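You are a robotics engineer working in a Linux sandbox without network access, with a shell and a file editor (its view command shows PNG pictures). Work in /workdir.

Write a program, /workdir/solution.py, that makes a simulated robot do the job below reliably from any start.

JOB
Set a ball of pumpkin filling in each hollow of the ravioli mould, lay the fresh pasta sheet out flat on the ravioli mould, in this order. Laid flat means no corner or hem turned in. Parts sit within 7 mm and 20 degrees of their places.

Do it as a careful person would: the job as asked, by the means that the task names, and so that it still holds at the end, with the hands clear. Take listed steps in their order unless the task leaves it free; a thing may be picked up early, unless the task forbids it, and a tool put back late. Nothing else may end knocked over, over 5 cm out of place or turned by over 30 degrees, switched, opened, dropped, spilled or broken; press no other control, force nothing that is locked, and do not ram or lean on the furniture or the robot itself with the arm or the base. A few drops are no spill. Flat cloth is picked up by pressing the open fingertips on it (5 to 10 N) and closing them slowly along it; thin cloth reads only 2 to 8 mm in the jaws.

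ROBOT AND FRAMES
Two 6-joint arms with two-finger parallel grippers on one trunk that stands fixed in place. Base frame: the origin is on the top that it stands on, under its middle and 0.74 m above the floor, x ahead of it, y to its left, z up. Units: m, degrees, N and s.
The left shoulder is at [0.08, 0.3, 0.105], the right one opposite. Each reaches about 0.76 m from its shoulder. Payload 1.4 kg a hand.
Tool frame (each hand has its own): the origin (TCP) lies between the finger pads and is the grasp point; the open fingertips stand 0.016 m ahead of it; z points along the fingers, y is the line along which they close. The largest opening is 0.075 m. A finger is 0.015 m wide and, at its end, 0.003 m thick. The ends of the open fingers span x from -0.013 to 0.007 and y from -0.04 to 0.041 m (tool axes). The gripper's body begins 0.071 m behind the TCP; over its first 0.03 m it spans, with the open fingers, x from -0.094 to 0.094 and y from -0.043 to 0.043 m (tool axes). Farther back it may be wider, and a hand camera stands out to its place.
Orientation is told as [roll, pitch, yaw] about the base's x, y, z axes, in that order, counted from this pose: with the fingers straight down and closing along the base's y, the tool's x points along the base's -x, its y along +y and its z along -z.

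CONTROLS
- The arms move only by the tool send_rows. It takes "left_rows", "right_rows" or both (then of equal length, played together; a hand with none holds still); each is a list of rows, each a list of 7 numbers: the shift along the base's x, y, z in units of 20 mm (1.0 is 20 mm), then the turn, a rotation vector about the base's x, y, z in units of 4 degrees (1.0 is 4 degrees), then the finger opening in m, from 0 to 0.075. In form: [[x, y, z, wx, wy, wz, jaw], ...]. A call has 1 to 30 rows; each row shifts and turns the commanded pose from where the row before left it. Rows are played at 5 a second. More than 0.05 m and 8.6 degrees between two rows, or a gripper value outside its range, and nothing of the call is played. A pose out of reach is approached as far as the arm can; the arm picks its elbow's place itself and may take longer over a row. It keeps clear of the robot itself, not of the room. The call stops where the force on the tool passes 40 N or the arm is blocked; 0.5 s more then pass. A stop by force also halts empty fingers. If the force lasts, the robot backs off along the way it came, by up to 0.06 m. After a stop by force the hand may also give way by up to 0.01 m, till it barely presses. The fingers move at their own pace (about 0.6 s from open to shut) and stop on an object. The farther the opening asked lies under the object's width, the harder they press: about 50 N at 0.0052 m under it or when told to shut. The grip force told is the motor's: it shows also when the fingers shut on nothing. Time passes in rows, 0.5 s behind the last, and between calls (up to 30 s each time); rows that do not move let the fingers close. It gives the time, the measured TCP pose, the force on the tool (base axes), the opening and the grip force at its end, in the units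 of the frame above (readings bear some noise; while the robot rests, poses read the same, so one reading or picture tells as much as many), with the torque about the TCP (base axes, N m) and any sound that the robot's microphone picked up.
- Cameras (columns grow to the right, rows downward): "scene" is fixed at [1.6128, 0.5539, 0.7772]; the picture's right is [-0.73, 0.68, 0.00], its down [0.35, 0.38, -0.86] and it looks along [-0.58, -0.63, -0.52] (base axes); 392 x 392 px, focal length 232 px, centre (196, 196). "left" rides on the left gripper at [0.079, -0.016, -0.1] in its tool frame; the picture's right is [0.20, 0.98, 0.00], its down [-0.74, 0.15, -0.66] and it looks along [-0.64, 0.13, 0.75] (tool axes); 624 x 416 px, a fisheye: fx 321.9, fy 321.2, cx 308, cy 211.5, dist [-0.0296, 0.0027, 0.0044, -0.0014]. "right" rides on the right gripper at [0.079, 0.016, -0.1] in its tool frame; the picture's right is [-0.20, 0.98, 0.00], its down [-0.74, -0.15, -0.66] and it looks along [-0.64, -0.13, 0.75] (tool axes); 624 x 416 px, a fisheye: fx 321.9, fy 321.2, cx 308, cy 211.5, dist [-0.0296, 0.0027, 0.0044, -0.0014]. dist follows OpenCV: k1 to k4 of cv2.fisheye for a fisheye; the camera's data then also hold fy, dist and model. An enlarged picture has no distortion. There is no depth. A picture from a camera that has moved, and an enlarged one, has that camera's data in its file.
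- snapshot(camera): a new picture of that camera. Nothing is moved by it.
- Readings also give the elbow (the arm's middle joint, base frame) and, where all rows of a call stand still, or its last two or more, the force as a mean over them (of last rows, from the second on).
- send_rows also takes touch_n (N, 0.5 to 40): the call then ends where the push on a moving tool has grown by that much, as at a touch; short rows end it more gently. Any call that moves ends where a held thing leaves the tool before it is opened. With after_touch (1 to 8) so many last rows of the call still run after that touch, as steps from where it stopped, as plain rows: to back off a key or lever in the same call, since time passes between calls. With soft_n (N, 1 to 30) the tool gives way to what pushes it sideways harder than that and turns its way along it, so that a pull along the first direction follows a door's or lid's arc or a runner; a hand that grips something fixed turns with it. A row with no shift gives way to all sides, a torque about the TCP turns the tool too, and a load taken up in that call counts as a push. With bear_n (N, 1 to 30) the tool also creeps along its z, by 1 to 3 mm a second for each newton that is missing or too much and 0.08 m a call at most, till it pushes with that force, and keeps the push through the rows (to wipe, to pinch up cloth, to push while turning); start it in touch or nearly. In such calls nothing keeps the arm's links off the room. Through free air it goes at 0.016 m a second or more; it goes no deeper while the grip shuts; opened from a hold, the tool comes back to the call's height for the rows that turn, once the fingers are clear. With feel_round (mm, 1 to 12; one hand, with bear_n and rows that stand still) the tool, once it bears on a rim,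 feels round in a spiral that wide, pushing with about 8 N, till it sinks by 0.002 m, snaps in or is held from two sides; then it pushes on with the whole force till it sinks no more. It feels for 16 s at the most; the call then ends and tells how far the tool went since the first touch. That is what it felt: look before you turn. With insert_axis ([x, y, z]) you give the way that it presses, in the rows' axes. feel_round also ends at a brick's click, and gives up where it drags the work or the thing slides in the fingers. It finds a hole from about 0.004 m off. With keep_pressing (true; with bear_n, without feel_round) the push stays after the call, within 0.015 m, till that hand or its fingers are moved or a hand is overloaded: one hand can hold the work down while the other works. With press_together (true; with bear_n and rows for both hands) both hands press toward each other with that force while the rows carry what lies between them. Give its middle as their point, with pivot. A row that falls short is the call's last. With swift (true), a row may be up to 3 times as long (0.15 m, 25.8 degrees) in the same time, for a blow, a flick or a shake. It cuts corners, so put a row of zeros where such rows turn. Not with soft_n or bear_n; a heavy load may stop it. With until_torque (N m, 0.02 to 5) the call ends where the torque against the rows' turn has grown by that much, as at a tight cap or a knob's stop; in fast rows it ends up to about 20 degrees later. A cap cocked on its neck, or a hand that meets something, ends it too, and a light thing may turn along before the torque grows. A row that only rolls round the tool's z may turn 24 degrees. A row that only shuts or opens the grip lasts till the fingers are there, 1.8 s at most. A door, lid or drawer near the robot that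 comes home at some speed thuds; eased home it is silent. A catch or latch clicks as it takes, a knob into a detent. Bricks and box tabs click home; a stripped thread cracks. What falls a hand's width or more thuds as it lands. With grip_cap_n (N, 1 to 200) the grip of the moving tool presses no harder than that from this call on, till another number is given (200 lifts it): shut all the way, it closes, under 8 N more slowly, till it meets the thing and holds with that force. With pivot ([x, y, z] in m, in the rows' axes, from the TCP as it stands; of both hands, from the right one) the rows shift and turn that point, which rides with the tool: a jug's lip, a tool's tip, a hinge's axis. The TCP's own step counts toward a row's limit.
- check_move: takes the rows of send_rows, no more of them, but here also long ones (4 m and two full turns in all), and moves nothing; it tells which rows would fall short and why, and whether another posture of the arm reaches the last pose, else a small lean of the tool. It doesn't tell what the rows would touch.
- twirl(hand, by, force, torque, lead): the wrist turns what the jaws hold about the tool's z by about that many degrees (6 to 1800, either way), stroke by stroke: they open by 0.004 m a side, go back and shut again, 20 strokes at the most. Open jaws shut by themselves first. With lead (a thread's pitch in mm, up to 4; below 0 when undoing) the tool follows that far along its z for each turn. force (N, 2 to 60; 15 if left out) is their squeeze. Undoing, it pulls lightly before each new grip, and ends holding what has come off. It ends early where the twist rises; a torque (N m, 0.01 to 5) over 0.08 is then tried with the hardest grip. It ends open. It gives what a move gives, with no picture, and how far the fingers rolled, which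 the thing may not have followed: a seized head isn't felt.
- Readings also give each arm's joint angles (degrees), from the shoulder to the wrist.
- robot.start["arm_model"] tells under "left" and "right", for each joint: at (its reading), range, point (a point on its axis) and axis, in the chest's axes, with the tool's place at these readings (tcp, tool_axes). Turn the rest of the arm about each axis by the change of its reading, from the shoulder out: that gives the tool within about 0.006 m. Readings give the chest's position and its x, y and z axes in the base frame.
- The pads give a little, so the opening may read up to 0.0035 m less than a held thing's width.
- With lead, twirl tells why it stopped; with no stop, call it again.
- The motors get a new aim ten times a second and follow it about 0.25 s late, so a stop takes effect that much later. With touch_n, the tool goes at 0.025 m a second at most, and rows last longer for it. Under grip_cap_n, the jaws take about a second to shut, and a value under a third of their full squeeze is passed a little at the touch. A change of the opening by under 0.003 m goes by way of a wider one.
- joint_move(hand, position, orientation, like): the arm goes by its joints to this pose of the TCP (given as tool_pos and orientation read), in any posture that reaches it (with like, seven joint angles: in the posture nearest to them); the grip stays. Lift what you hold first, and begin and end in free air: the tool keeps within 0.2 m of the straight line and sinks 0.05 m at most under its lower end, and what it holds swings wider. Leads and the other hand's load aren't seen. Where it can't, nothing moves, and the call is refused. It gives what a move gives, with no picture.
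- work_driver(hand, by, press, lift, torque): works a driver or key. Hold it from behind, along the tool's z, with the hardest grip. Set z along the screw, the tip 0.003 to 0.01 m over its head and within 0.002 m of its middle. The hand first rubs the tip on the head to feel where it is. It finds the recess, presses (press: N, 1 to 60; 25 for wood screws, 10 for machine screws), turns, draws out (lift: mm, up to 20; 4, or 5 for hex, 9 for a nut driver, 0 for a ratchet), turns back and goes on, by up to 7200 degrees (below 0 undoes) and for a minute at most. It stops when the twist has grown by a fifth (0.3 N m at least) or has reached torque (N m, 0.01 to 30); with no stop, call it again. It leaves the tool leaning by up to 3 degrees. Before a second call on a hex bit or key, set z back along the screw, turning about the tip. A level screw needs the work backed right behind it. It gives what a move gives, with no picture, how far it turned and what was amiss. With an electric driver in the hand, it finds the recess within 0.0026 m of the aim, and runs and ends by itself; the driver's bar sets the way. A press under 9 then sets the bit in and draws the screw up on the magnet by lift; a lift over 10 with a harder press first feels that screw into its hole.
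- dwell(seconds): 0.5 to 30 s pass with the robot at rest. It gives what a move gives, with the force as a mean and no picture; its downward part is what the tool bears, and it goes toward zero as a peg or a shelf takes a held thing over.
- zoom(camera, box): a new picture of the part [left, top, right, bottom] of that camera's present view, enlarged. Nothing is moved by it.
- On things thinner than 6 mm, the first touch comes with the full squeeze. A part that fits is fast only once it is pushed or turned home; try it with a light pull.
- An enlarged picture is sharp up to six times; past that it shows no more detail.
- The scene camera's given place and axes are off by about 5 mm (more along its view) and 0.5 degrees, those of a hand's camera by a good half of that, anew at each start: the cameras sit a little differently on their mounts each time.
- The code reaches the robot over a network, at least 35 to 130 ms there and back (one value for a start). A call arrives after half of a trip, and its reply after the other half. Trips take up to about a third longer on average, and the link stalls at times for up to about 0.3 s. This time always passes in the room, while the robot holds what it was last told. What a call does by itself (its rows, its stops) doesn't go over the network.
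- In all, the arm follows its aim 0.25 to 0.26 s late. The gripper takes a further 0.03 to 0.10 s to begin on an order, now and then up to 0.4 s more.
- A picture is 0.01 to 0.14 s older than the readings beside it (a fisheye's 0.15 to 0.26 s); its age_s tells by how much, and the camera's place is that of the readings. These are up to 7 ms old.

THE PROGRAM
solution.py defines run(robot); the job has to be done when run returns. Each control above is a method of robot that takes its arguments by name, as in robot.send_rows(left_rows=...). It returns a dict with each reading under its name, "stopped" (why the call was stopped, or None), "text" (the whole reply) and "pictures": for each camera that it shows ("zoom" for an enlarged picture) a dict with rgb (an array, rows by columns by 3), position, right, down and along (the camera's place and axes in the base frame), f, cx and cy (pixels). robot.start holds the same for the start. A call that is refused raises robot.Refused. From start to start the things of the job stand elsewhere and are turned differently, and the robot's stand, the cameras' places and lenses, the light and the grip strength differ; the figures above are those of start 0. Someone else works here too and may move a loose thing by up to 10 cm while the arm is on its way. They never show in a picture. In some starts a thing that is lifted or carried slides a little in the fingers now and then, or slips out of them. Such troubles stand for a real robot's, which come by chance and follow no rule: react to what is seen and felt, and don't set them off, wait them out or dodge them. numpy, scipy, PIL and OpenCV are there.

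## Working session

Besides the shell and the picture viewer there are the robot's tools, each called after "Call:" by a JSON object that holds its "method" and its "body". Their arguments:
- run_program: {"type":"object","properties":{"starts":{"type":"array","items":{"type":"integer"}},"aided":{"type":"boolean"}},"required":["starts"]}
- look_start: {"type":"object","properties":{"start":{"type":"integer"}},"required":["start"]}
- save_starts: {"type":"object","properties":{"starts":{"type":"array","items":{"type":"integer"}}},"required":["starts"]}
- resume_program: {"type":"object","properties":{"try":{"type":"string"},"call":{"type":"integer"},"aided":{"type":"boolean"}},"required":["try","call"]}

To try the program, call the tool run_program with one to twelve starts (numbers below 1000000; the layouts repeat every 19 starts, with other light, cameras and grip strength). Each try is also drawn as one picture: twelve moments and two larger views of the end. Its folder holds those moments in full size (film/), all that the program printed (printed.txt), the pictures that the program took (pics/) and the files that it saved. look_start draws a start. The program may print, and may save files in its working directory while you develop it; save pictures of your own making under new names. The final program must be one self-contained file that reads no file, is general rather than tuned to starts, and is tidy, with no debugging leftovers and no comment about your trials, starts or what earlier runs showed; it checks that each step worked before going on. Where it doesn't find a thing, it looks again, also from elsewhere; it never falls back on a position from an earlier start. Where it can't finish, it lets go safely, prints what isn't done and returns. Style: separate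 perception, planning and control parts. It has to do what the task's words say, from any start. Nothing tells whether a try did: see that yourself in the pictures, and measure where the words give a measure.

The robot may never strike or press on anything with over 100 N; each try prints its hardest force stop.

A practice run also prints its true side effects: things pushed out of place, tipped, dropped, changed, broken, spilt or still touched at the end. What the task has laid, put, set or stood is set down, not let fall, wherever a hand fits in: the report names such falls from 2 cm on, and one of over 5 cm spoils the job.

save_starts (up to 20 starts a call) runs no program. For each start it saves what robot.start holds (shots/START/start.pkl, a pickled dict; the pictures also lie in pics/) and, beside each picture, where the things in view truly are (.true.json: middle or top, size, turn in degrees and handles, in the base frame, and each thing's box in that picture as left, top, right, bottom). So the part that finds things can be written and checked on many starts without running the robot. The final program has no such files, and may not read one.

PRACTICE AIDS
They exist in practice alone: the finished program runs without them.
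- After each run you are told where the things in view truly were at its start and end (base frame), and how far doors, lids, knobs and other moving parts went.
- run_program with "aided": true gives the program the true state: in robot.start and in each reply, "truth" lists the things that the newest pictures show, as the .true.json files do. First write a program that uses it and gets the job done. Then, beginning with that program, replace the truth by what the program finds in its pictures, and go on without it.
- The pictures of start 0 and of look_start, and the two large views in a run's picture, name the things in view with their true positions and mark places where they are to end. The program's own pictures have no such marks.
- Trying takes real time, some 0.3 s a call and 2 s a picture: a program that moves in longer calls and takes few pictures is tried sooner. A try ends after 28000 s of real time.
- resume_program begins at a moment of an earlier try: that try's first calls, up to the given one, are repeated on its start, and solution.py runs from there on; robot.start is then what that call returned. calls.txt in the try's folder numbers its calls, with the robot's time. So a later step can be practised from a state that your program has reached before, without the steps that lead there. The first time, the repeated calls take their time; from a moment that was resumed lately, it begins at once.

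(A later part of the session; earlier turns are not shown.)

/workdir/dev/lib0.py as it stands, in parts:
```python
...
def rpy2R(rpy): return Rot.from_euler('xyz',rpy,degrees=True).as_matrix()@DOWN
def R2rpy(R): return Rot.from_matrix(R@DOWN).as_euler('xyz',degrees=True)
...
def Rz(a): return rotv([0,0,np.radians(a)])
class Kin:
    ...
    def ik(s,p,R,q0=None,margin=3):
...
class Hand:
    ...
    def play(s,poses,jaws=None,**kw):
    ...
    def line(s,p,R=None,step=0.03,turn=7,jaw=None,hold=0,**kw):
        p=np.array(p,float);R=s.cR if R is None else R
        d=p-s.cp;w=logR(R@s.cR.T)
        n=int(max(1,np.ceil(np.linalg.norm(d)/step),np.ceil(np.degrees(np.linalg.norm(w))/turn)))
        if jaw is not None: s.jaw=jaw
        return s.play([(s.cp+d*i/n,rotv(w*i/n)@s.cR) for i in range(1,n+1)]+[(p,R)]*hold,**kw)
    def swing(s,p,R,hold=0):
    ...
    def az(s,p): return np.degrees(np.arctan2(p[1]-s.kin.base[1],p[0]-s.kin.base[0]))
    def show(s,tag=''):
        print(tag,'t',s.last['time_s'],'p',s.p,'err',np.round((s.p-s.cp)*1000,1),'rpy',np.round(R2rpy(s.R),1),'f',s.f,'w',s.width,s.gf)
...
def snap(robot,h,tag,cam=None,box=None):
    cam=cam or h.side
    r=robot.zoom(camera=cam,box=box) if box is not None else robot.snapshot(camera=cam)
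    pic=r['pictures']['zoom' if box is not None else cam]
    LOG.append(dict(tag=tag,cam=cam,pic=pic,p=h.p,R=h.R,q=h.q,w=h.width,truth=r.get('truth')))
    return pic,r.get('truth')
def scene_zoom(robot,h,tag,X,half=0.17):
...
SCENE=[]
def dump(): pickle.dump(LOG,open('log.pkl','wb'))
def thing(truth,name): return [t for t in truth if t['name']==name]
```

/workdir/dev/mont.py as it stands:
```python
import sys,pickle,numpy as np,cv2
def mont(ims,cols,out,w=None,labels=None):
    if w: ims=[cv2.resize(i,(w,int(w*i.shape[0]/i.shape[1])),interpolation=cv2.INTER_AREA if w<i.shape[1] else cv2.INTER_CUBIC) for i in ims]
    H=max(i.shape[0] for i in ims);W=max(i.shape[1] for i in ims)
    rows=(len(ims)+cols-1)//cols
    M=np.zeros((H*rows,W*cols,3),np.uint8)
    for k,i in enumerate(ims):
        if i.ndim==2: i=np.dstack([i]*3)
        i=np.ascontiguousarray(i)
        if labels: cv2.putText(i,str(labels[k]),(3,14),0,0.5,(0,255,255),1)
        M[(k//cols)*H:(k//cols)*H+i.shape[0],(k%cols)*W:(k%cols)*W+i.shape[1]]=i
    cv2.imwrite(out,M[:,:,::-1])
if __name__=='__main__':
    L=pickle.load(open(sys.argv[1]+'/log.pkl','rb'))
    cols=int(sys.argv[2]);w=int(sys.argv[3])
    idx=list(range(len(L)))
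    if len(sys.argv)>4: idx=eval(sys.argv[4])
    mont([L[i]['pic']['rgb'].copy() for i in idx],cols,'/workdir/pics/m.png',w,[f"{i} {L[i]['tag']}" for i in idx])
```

View /workdir/pics/m.png

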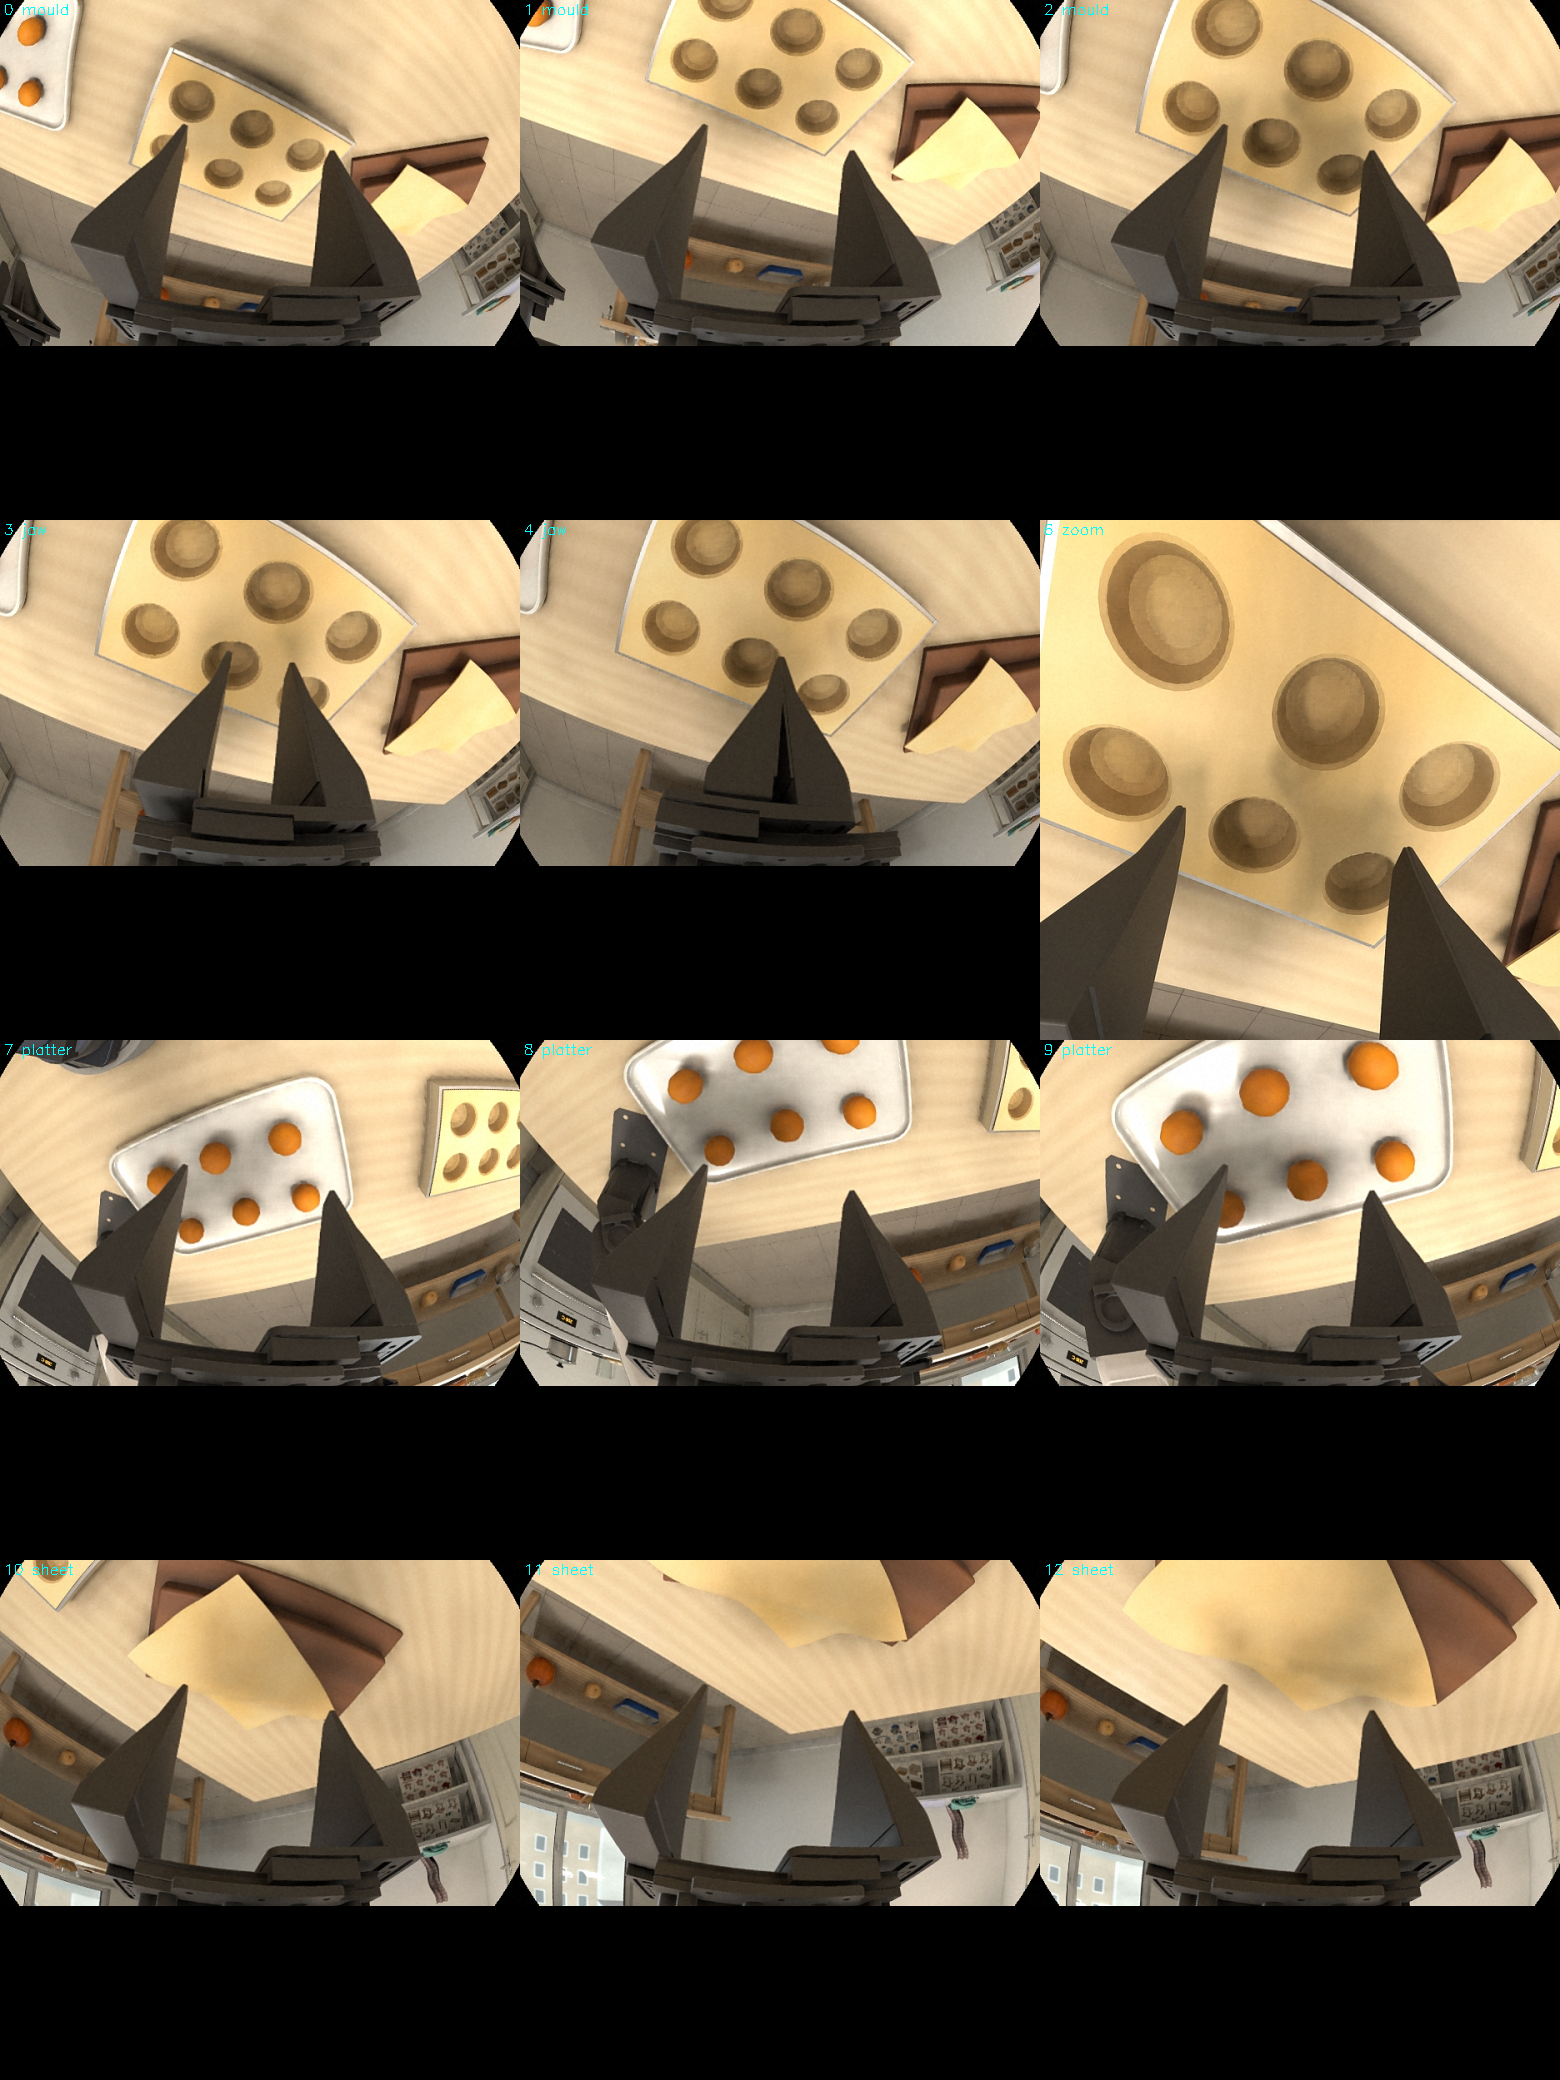

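```bash
cd /workdir && cat >> dev/lib0.py <<'EOF'
def level(h,ps,yaw,margin=5):
    for k in range(0,70,2):
        for sg in (-1,1):
            R=rpy2R([0,sg*k,yaw])
            if all(h.kin.ik(np.array(p,float),R,margin=margin) is not None for p in ps): return R
    raise RuntimeError('unreach')
def sheet_pose(T):
    s=thing(T,'fresh pasta sheet')[0];c=np.array(s['own_corners'])
    u=c[1]-c[0]+c[2]-c[3];v=c[3]-c[0]+c[2]-c[1]
    if np.linalg.norm(v)>np.linalg.norm(u):u=v
    return np.array(s['centre']),np.degrees(np.arctan2(u[1],u[0]))
def wrap(a,per=360): return (a+per/2)%per-per/2
Z=np.array([0,0,1.])
EOF
cat > dev/e2.py <<'EOF'
def run(robot):
    s=robot.start;SCENE.append(s['pictures']['scene'])
    h=Hand(robot,'left')
    T=s['truth']
    M=thing(T,'ravioli mould')[0];m=np.array(M['centre'])
    c,a=sheet_pose(T)
    yaw=wrap(a-90,180)
    try:
        g=np.array([c[0],c[1],0.045])
        R=level(h,[g,g+0.08*Z],yaw);print(R2rpy(R))
        JAW=0.045
        h.jaw=JAW
        h.swing(g+0.05*Z,R);h.line(g+0.015*Z,hold=2);h.show('above')
        h.line(g-0.015*Z,step=0.004,touch_n=4);h.show('touch')
        scene_zoom(robot,h,'touch',c);snap(robot,h,'touch')
        n=12
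        h.play([(h.cp,h.cR)]*(n+6),jaws=[JAW]*3+list(np.linspace(JAW,0,n))+[0]*3,bear_n=7);h.show('pinch')
        scene_zoom(robot,h,'pinch',c);snap(robot,h,'pinch')
        h.line(h.cp+0.03*Z,step=0.01,hold=2);h.show('lift')
        scene_zoom(robot,h,'lift',c+0.02*Z);snap(robot,h,'lift')
        h.line(h.cp+0.06*Z,step=0.01,hold=2);h.show('lift2')
        scene_zoom(robot,h,'lift2',c+0.05*Z);snap(robot,h,'lift2')
        R2=Rz(wrap(M['yaw']-a,180))@R
        h.line([m[0],m[1],h.cp[2]],R2,step=0.015,hold=3);h.show('over')
        scene_zoom(robot,h,'over',m+0.05*Z);snap(robot,h,'over')
        for z in (0.08,0.06,0.046):
            h.line([m[0],m[1],z],step=0.005,hold=1);h.show('down')
            scene_zoom(robot,h,'down',m+0.02*Z)
        h.play([(h.cp,h.cR)]*(n+2),jaws=list(np.linspace(0,JAW,n))+[JAW]*2);h.show('open')
        scene_zoom(robot,h,'open',m+0.02*Z)
        h.line(h.cp+0.08*Z,step=0.01,hold=2)
        scene_zoom(robot,h,'end',m+0.02*Z);snap(robot,h,'end')
    finally: dump()
EOF
cat dev/lib0.py dev/e2.py > solution.py
sed -i 's/    if w: ims=.*/    if w: ims=[cv2.resize(i,(int(w*i.shape[1]\/i.shape[0]),w),interpolation=cv2.INTER_AREA if w<i.shape[0] else cv2.INTER_CUBIC) for i in ims]/' dev/mont.py
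```

```text
(no output)
```

Call:
{"method": "run_program", "body": {"starts": [4], "aided": true}}

```text
start 4: the program ran to its end; ended at 33 s after 28 calls; force stops 0; side effects: none; picture: runs/006_start4/film.png
truly, at the start (base frame, m): ravioli mould middle [0.391, 0.091, 0.013], turned 53.0 degrees; pumpkin filling ball middle [0.254, -0.114, 0.018], turned -119.0 degrees; fresh pasta sheet middle [0.597, 0.287, 0.025], its own corners [[0.572, 0.177, 0.009], [0.704, 0.313, 0.001], [0.617, 0.396, 0.029], [0.487, 0.266, 0.029]], 99% lying open; ravioli mould top [0.391, 0.091, 0.026], turned 53.0 degrees; pasta board middle [0.569, 0.286, 0.014], turned 49.0 degrees; white platter middle [0.18, -0.133, 0.006], turned 43.0 degrees
truly, at the end (base frame, m): ravioli mould middle [0.391, 0.091, 0.013], turned 53.0 degrees; pumpkin filling ball middle [0.204, -0.157, 0.018], turned 1.0 degrees; pumpkin filling ball middle [0.254, -0.114, 0.018], turned -119.0 degrees; pumpkin filling ball middle [0.152, -0.105, 0.018], turned -174.0 degrees; pumpkin filling ball middle [0.202, -0.062, 0.018], turned 41.0 degrees; fresh pasta sheet middle [0.392, 0.095, 0.031], its own corners [[0.44, 0.06, 0.027], [0.484, 0.137, 0.027], [0.363, 0.185, 0.027], [0.315, 0.097, 0.027]], 72% lying open; ravioli mould top [0.391, 0.091, 0.026], turned 53.0 degrees; pasta board middle [0.569, 0.286, 0.014], turned 49.0 degrees; white platter middle [0.18, -0.133, 0.006], turned 43.0 degrees
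left hand): the force on the tool changed by as much as was asked; the commanded pose now lies on the row's line, as far along as the tool got"]
touch t 5.7 p [0.5958 0.286  0.0492] err [0. 0. 0.] rpy [ -0.3 -34.  -44.2] f [-2.8  0.6 -1.2] w 0.0449 0.1
   sheet touch [0.597, 0.287, 0.025] [[0.572, 0.177, 0.009], [0.704, 0.313, 0.001], [0.618, 0.396, 0.029], [0.487, 0.266, 0.029]] 0.99
pinch t 10.8 p [0.6045 0.2797 0.0463] err [0. 0. 0.] rpy [  0.2 -35.3 -44.9] f [-1.2  0.3  9. ] w 0.0029 42.8
   sheet pinch [0.604, 0.284, 0.027] [[0.592, 0.186, 0.003], [0.698, 0.312, 0.005], [0.598, 0.379, 0.029], [0.51, 0.275, 0.029]] 0.79
lift t 12.6 p [0.6042 0.2813 0.0674] err [-0.3  1.6 -8.9] rpy [ -0.1 -34.3 -44.6] f [-4.6 -0.7 -1.1] w 0.0029 43.2
   sheet lift [0.603, 0.284, 0.036] [[0.604, 0.187, 0.01], [0.692, 0.309, 0.007], [0.59, 0.376, 0.029], [0.511, 0.273, 0.029]] 0.77
lift2 t 14.9 p [0.6023 0.2808 0.1266] err [-2.2  1.1 -9.7] rpy [ -0.1 -34.4 -44.7] f [-3.  -0.3 -0.4] w 0.0029 43.6
   sheet lift2 [0.597, 0.285, 0.076] [[0.634, 0.227, 0.026], [0.657, 0.294, 0.023], [0.542, 0.335, 0.051], [0.534, 0.308, 0.043]] 0.28
over t 20.0 p [0.3885 0.0931 0.1253] err [ -2.5   2.1 -11. ] rpy [ -0.2 -33.7 -37.7] f [ 1.6 -1.2 -0.3] w 0.0029 43.5
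   sheet over [0.384, 0.1, 0.075] [[0.442, 0.076, 0.027], [0.442, 0.122, 0.024], [0.319, 0.136, 0.05], [0.318, 0.111, 0.042]] 0.25
down t 23.2 p [0.3885 0.0927 0.0705] err [-2.5  1.7 -9.5] rpy [ -0.1 -34.1 -37.6] f [-0.6  0.1  1.2] w 0.0029 43.1
   sheet down [0.385, 0.104, 0.039] [[0.441, 0.075, 0.027], [0.463, 0.152, 0.027], [0.334, 0.172, 0.022], [0.318, 0.117, 0.026]] 0.58
down t 25.1 p [0.3889 0.0924 0.051 ] err [-2.1  1.4 -9. ] rpy [  0.2 -34.  -37.7] f [-0.3  0.   1.4] w 0.0029 42.9
   sheet down [0.387, 0.107, 0.031] [[0.441, 0.074, 0.027], [0.467, 0.161, 0.027], [0.339, 0.179, 0.021], [0.318, 0.116, 0.026]] 0.63
down t 26.5 p [0.3965 0.0882 0.0463] err [ 5.5 -2.8  0.3] rpy [  0.5 -36.6 -37.9] f [-3.2  2.4 13.1] w 0.0029 43.5
   sheet down [0.396, 0.102, 0.031] [[0.45, 0.07, 0.028], [0.475, 0.157, 0.027], [0.347, 0.176, 0.025], [0.326, 0.109, 0.027]] 0.64
open t 30.1 p [0.4058 0.088  0.0463] err [14.8 -3.   0.3] rpy [  1.7 -38.2 -37.6] f [1.  1.3 3.9] w 0.0448 0.1
   sheet open [0.399, 0.096, 0.031] [[0.448, 0.066, 0.028], [0.482, 0.152, 0.027], [0.355, 0.177, 0.027], [0.328, 0.098, 0.027]] 0.68
   sheet end [0.392, 0.095, 0.031] [[0.44, 0.06, 0.027], [0.484, 0.137, 0.027], [0.363, 0.185, 0.027], [0.315, 0.097, 0.027]] 0.72
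```

```bash
cd /workdir; cat runs/006*/printed.txt | head -12; python3 dev/mont.py runs/006_start4 4 280
```

```text
[  0.     -34.     -44.5659]
above t 4.1 p [0.5953 0.2875 0.0579] err [-1.7  0.5 -2.1] rpy [ -0.3 -33.6 -44. ] f [ 3.9  1.2 -0.1] w 0.0449 0.0
   ! ["stopped in row 5 (left hand): the force on the tool changed by as much as was asked; the commanded pose now lies on the row's line, as far along as the tool got"]
touch t 5.7 p [0.5958 0.286  0.0492] err [0. 0. 0.] rpy [ -0.3 -34.  -44.2] f [-2.8  0.6 -1.2] w 0.0449 0.1
   sheet touch [0.597, 0.287, 0.025] [[0.572, 0.177, 0.009], [0.704, 0.313, 0.001], [0.618, 0.396, 0.029], [0.487, 0.266, 0.029]] 0.99
pinch t 10.8 p [0.6045 0.2797 0.0463] err [0. 0. 0.] rpy [  0.2 -35.3 -44.9] f [-1.2  0.3  9. ] w 0.0029 42.8
   sheet pinch [0.604, 0.284, 0.027] [[0.592, 0.186, 0.003], [0.698, 0.312, 0.005], [0.598, 0.379, 0.029], [0.51, 0.275, 0.029]] 0.79
lift t 12.6 p [0.6042 0.2813 0.0674] err [-0.3  1.6 -8.9] rpy [ -0.1 -34.3 -44.6] f [-4.6 -0.7 -1.1] w 0.0029 43.2
   sheet lift [0.603, 0.284, 0.036] [[0.604, 0.187, 0.01], [0.692, 0.309, 0.007], [0.59, 0.376, 0.029], [0.511, 0.273, 0.029]] 0.77
lift2 t 14.9 p [0.6023 0.2808 0.1266] err [-2.2  1.1 -9.7] rpy [ -0.1 -34.4 -44.7] f [-3.  -0.3 -0.4] w 0.0029 43.6
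   sheet lift2 [0.597, 0.285, 0.076] [[0.634, 0.227, 0.026], [0.657, 0.294, 0.023], [0.542, 0.335, 0.051], [0.534, 0.308, 0.043]] 0.28
over t 20.0 p [0.3885 0.0931 0.1253] err [ -2.5   2.1 -11. ] rpy [ -0.2 -33.7 -37.7] f [ 1.6 -1.2 -0.3] w 0.0029 43.5
```

View /workdir/pics/m.png

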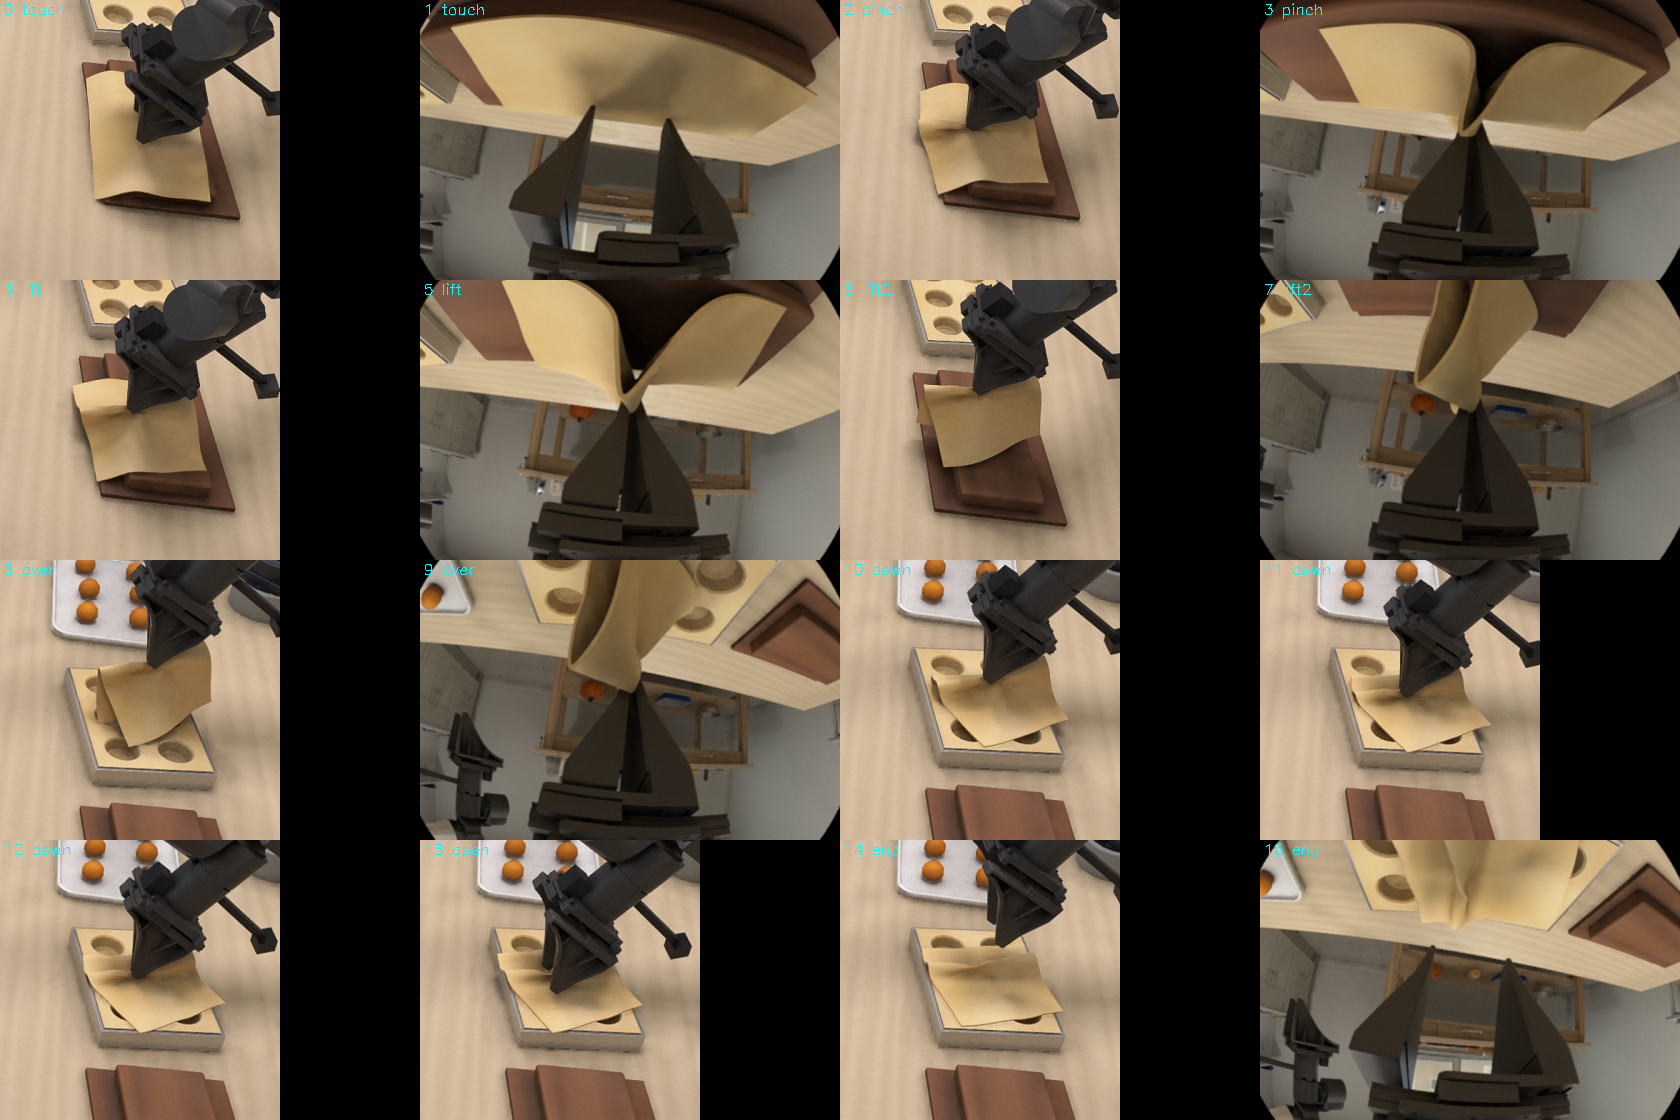

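```bash
cd /workdir && cat > dev/cam.py <<'EOF'
import numpy as np,cv2,json
from PIL import Image
def load(path):
    p={k:(np.array(v) if isinstance(v,list) else v) for k,v in json.load(open(path+'.json')).items()}
    p['rgb']=np.array(Image.open(path+'.png').convert('RGB'));return p
def project(p,X):
    R=np.array([p['right'],p['down'],p['along']])
    c=(np.asarray(X)-p['position'])@R.T
    if p.get('model')=='fisheye':
        r=np.hypot(c[...,0],c[...,1])+1e-12;t=np.arctan2(r,c[...,2]);k=p['dist'];t2=t*t
        s=t*(1+t2*(k[0]+t2*(k[1]+t2*(k[2]+t2*k[3]))))/r
        return np.stack([p['cx']+p['f']*s*c[...,0],p['cy']+p['fy']*s*c[...,1]],-1)
    return np.stack([p['cx']+p['f']*c[...,0]/c[...,2],p['cy']+p['f']*c[...,1]/c[...,2]],-1)
def top(p,c,yaw,z,hx,hy,res):
    xs=np.arange(-hx,hx,res);ys=np.arange(-hy,hy,res)
    X,Y=np.meshgrid(xs,-ys);a=np.radians(yaw)
    P=np.stack([c[0]+X*np.cos(a)-Y*np.sin(a),c[1]+X*np.sin(a)+Y*np.cos(a),np.full_like(X,z)],-1)
    uv=project(p,P).astype(np.float32)
    return cv2.remap(p['rgb'],uv[...,0],uv[...,1],cv2.INTER_CUBIC)
def grid(im,res,step=0.01):
    im=im.copy();h,w=im.shape[:2];n=step/res
    for k in range(-20,21):
        x=int(round(w/2+k*n));y=int(round(h/2+k*n));a=0.5 if k%5==0 else 0.2
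        if 0<=x<w: im[:,x]=im[:,x]*(1-a)+np.array([0,0,255])*a
        if 0<=y<h: im[y]=im[y]*(1-a)+np.array([0,0,255])*a
    return im
EOF
python3 - <<'EOF'
import sys;sys.path.insert(0,'dev')
from cam import *;from mont import mont
import pickle
a=grid(top(load('runs/003_start9/pics/001_zoom'),[0.213,0.207],-80,0.026,0.13,0.1,1/3000),1/3000)
b=grid(top(load('runs/003_start9/pics/002_zoom'),[0.162,-0.072],-94,0.028,0.13,0.1,1/3000),1/3000)
L=pickle.load(open('runs/006_start4/log.pkl','rb'))
c=grid(top(L[6]['pic'],[0.569,0.286],49,0.028,0.13,0.1,1/3000),1/3000)
L=pickle.load(open('runs/005_start0/log.pkl','rb'))
d=grid(top(L[0]['pic'],[0.407,0.087],40,0.026,0.13,0.1,1/3000),1/3000)
mont([a,b,c,d],2,'pics/m.png')
EOF
```

```text
(no output)
```

View /workdir/pics/m.png

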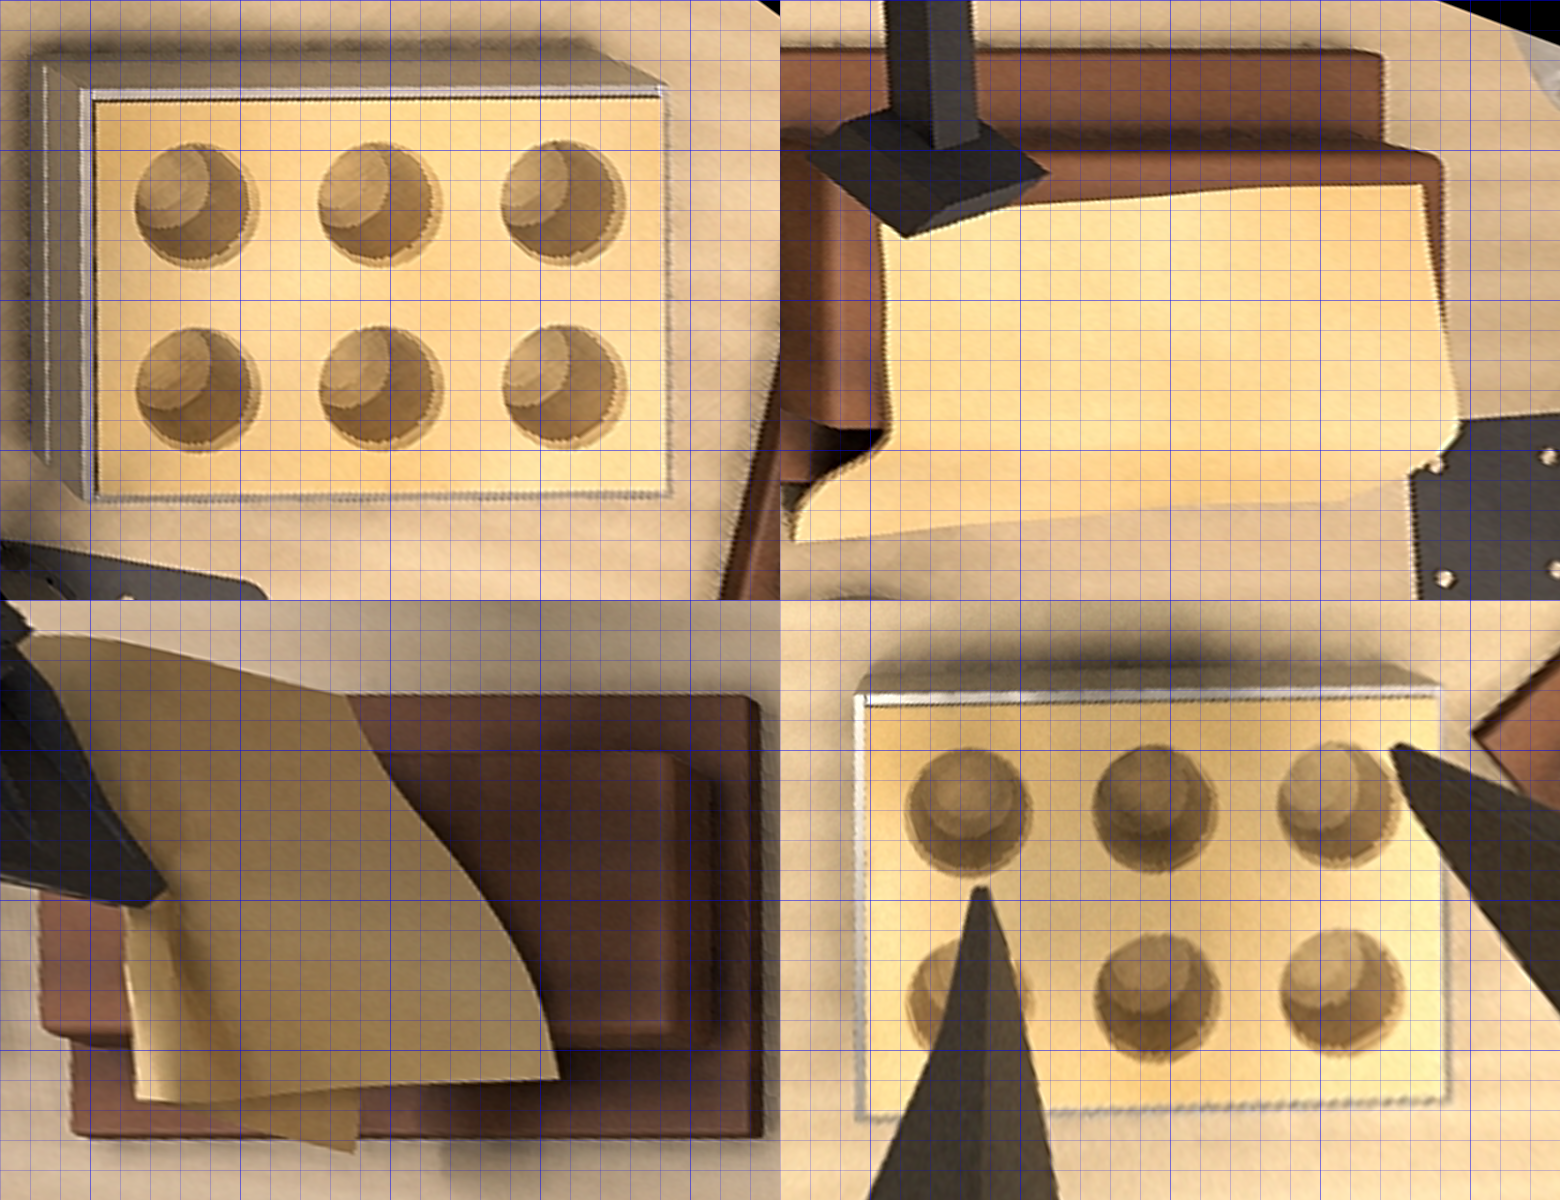

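```bash
cd /workdir && cat > dev/e3.py <<'EOF'
def run(robot):
    s=robot.start;SCENE.append(s['pictures']['scene'])
    h=Hand(robot,'left')
    T=s['truth']
    M=thing(T,'ravioli mould')[0];m=np.array(M['centre'])
    balls=[np.array(b['centre']) for b in thing(T,'pumpkin filling ball')]
    hol=[m+Rz(M['yaw'])@np.array([x,y,0]) for x in (-0.062,0,0.062) for y in (-0.031,0.031)]
    try:
        for k,(b,t,zr) in enumerate(zip(balls[::-1],hol,(0.034,0.039,0.044))):
            g=np.array([b[0],b[1],0.029]);t=np.array([t[0],t[1],zr])
            R=level(h,[g,g+0.06*Z],h.az(g));print(R2rpy(R))
            h.jaw=0.055
            h.swing(g+0.06*Z,R,hold=1);snap(robot,h,'above')
            h.line(g,step=0.01,hold=2);h.show('at');snap(robot,h,'at')
            h.line(g,jaw=0.0,hold=6,grip_cap_n=6);h.show('grip')
            h.line(g+0.06*Z,step=0.015,hold=1);h.show('lift');pic,T=snap(robot,h,'lift')
            print([(x['centre'],x['tilt']) for x in thing(T,'pumpkin filling ball') if x['centre'][2]>0.03])
            R2=Rz(h.az(t)-h.az(g))@R
            h.swing(t+0.035*Z,R2,hold=2);h.show('over');pic,T=snap(robot,h,'over')
            print(t,[(x['centre'],x['tilt']) for x in thing(T,'pumpkin filling ball') if x['centre'][2]>0.03])
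            bb=[x['centre'] for x in thing(T,'pumpkin filling ball') if x['centre'][2]>0.03][0]
            e=t-bb;e[2]=0
            h.line(t+e,step=0.005,hold=2,touch_n=6);h.show('down');pic,T=snap(robot,h,'down')
            print([(x['centre'],x['tilt']) for x in thing(T,'pumpkin filling ball') if np.linalg.norm(x['centre']-t)<0.04])
            h.line(h.cp,jaw=h.width+0.006,hold=3);h.show('open')
            h.line(h.cp+0.05*Z,step=0.01,hold=1);pic,T=snap(robot,h,'up')
            print([(x['centre'],x['tilt'],x['foot_top_z']) for x in thing(T,'pumpkin filling ball') if np.linalg.norm(x['centre']-t)<0.04])
    finally: dump()
EOF
cat dev/lib0.py dev/e3.py > solution.py
```

```text
(no output)
```

Call:
{"method": "run_program", "body": {"starts": [5], "aided": true}}

```text
start 5: the program ran to its end; ended at 65 s after 42 calls; force stops 0; side effects: none; picture: runs/007_start5/film.png
truly, at the start (base frame, m): ravioli mould middle [0.404, 0.093, 0.013], turned 61.0 degrees; pumpkin filling ball middle [0.151, -0.201, 0.018], turned 47.0 degrees; pumpkin filling ball middle [0.201, -0.15, 0.018], turned 0.0 degrees; pumpkin filling ball middle [0.252, -0.109, 0.018], turned -121.0 degrees; pumpkin filling ball middle [0.105, -0.142, 0.018], turned -54.0 degrees; pumpkin filling ball middle [0.15, -0.098, 0.018], turned -175.0 degrees; pumpkin filling ball middle [0.201, -0.056, 0.018], turned 39.0 degrees; fresh pasta sheet middle [0.598, 0.286, 0.026], its own corners [[0.577, 0.172, 0.026], [0.704, 0.308, 0.001], [0.618, 0.396, 0.029], [0.497, 0.264, 0.001]], 99% lying open; ravioli mould top [0.404, 0.093, 0.026], turned 61.0 degrees; pasta board middle [0.595, 0.302, 0.014], turned 75.0 degrees; white platter middle [0.177, -0.126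, 0.006], turned 42.0 degrees
truly, at the end (base frame, m): ravioli mould middle [0.404, 0.093, 0.013], turned 61.0 degrees; pumpkin filling ball middle [0.151, -0.201, 0.018], turned 47.0 degrees; pumpkin filling ball middle [0.201, -0.15, 0.018], turned 0.0 degrees; pumpkin filling ball middle [0.252, -0.109, 0.018], turned -121.0 degrees; pumpkin filling ball middle [0.431, 0.075, 0.021], turned 8.0 degrees; pumpkin filling ball middle [0.347, 0.055, 0.021], turned -142.0 degrees; pumpkin filling ball middle [0.402, 0.02, 0.023], turned 20.0 degrees; fresh pasta sheet middle [0.598, 0.286, 0.026], its own corners [[0.577, 0.172, 0.026], [0.704, 0.308, 0.001], [0.618, 0.396, 0.029], [0.497, 0.264, 0.001]], 99% lying open; ravioli mould top [0.404, 0.093, 0.026], turned 61.0 degrees; pasta board middle [0.595, 0.302, 0.014], turned 75.0 degrees; white platter middle [0.177, -0.126, 0.006], turned 42.0 degrees
err [ 0.3 -0.8 -1.6] rpy [  0.   -0.1 -68.6] f [-0.6  1.2 -0.7] w 0.0278 6.7
[0.4011 0.0237 0.034 ] [([0.194, -0.062, 0.076], 0)]
   ! ["stopped in row 18 (left hand): the force on the tool changed by as much as was asked; the commanded pose now lies on the row's line, as far along as the tool got"]
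down t 22.4 p [0.4132 0.0323 0.06  ] err [0. 0. 0.] rpy [  0.3   0.1 -68.2] f [ 2.9 -1.1  0.3] w 0.0278 7.9
[([0.41, 0.032, 0.052], 1)]
open t 24.0 p [0.413  0.0318 0.0598] err [-0.2 -0.5 -0.2] rpy [ -0.    0.2 -68.1] f [ 4.2 -2.9  1.3] w 0.0322 0.1
   ! ['left hand out of reach, approached as far as the arm can: row 2 (row 2: joint 4 at its end (1 is at the shoulder); short by 0.008 m and 0.0 degrees)']
[([0.402, 0.02, 0.023], 68, [0.001, 0.045])]
[ -0.      -2.     -77.2337]
at t 29.9 p [ 0.1489 -0.0961  0.0317] err [-1.1  1.9  2.7] rpy [  0.1  -1.8 -77.5] f [ 0.6 -1.5  1.5] w 0.0552 0.0
grip t 33.9 p [ 0.1492 -0.0975  0.0314] err [-0.8  0.5  2.4] rpy [  0.1  -2.  -77.5] f [-0.5  1.1  1.1] w 0.0281 3.9
lift t 35.5 p [ 0.1504 -0.0992  0.0905] err [ 0.4 -1.2  1.5] rpy [  0.2  -2.4 -77.5] f [-0.2  0.3  0.4] w 0.0281 4.0
[([0.141, -0.103, 0.077], 1)]
over t 38.0 p [0.3453 0.0534 0.0756] err [-1.4 -0.5  1.7] rpy [  0.3  -1.9 -40.8] f [ 2.8 -2.7 -0.4] w 0.0281 4.0
[0.3468 0.0538 0.039 ] [([0.337, 0.051, 0.067], 1)]
down t 40.8 p [0.3546 0.0572 0.0432] err [-2.1  0.6  4.2] rpy [  0.3  -2.3 -40.4] f [ 0.6 -1.3  2.8] w 0.0281 4.4
[([0.346, 0.055, 0.035], 2)]
open t 42.3 p [0.3553 0.058  0.0432] err [-1.4  1.4  4.2] rpy [  0.9  -2.2 -40.7] f [0.5 0.5 3.4] w 0.034 0.1
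[([0.347, 0.055, 0.021], 0, [0.009, 0.034])]
[  0.      -6.     -84.1624]
at t 49.4 p [ 0.1023 -0.1353  0.0338] err [-2.7  6.7  4.8] rpy [ -0.2  -4.7 -84.5] f [ 0.  -0.1  6.2] w 0.055 0.1
grip t 53.3 p [ 0.1006 -0.1358  0.0318] err [-4.4  6.2  2.8] rpy [ -0.6  -4.5 -84.8] f [-1.2  1.5  1.8] w 0.0278 7.6
lift t 55.0 p [ 0.1027 -0.1428  0.0898] err [-2.3 -0.8  0.8] rpy [ -0.1  -6.4 -84.6] f [-1.1  4.3 -1.6] w 0.0278 6.9
[([0.094, -0.153, 0.076], 2)]
over t 58.3 p [0.4305 0.0803 0.0788] err [-0.6  2.3 -0.2] rpy [  0.2  -5.8 -31. ] f [ 2.1 -1.6 -0.5] w 0.0278 7.3
[0.4311 0.078  0.044 ] [([0.428, 0.076, 0.072], 2)]
down t 61.0 p [0.4329 0.0802 0.0472] err [-1.3  0.3  3.2] rpy [  0.2  -6.  -31. ] f [-0.5 -0.3  0.7] w 0.0278 7.4
[([0.43, 0.075, 0.041], 2)]
open t 62.8 p [0.4325 0.0798 0.0466] err [-1.7 -0.1  2.6] rpy [  0.3  -5.9 -31.1] f [-1.6  0.7 -0.3] w 0.0347 0.0
[([0.431, 0.075, 0.021], 0, [0.009, 0.034])]
```

```bash
cd /workdir; cat runs/007*/printed.txt | head -22; python3 dev/mont.py runs/007_start5 3 330 "range(9)"
```

```text
[  0.       0.     -68.3708]
at t 5.6 p [ 0.2009 -0.055   0.0297] err [-0.1  1.   0.7] rpy [ -0.2  -0.2 -68.3] f [-0.2 -0.5  0.5] w 0.055 0.0
grip t 9.7 p [ 0.2015 -0.0549  0.029 ] err [0.5 1.1 0. ] rpy [  0.   -0.1 -68.4] f [ 0.  -0.5 -0.5] w 0.0278 7.2
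lift t 11.4 p [ 0.2013 -0.0568  0.0874] err [ 0.3 -0.8 -1.6] rpy [  0.   -0.1 -68.6] f [-0.6  1.2 -0.7] w 0.0278 6.7
[([0.194, -0.062, 0.076], 0)]
UNREACHABLE [0.4011 0.0237 0.069 ] [  0.       0.     -39.0013]
over t 11.4 p [ 0.2013 -0.0568  0.0874] err [ 0.3 -0.8 -1.6] rpy [  0.   -0.1 -68.6] f [-0.6  1.2 -0.7] w 0.0278 6.7
[0.4011 0.0237 0.034 ] [([0.194, -0.062, 0.076], 0)]
   ! ["stopped in row 18 (left hand): the force on the tool changed by as much as was asked; the commanded pose now lies on the row's line, as far along as the tool got"]
down t 22.4 p [0.4132 0.0323 0.06  ] err [0. 0. 0.] rpy [  0.3   0.1 -68.2] f [ 2.9 -1.1  0.3] w 0.0278 7.9
[([0.41, 0.032, 0.052], 1)]
open t 24.0 p [0.413  0.0318 0.0598] err [-0.2 -0.5 -0.2] rpy [ -0.    0.2 -68.1] f [ 4.2 -2.9  1.3] w 0.0322 0.1
   ! ['left hand out of reach, approached as far as the arm can: row 2 (row 2: joint 4 at its end (1 is at the shoulder); short by 0.008 m and 0.0 degrees)']
[([0.402, 0.02, 0.023], 68, [0.001, 0.045])]
[ -0.      -2.     -77.2337]
at t 29.9 p [ 0.1489 -0.0961  0.0317] err [-1.1  1.9  2.7] rpy [  0.1  -1.8 -77.5] f [ 0.6 -1.5  1.5] w 0.0552 0.0
grip t 33.9 p [ 0.1492 -0.0975  0.0314] err [-0.8  0.5  2.4] rpy [  0.1  -2.  -77.5] f [-0.5  1.1  1.1] w 0.0281 3.9
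lift t 35.5 p [ 0.1504 -0.0992  0.0905] err [ 0.4 -1.2  1.5] rpy [  0.2  -2.4 -77.5] f [-0.2  0.3  0.4] w 0.0281 4.0
[([0.141, -0.103, 0.077], 1)]
over t 38.0 p [0.3453 0.0534 0.0756] err [-1.4 -0.5  1.7] rpy [  0.3  -1.9 -40.8] f [ 2.8 -2.7 -0.4] w 0.0281 4.0
[0.3468 0.0538 0.039 ] [([0.337, 0.051, 0.067], 1)]
down t 40.8 p [0.3546 0.0572 0.0432] err [-2.1  0.6  4.2] rpy [  0.3  -2.3 -40.4] f [ 0.6 -1.3  2.8] w 0.0281 4.4
```

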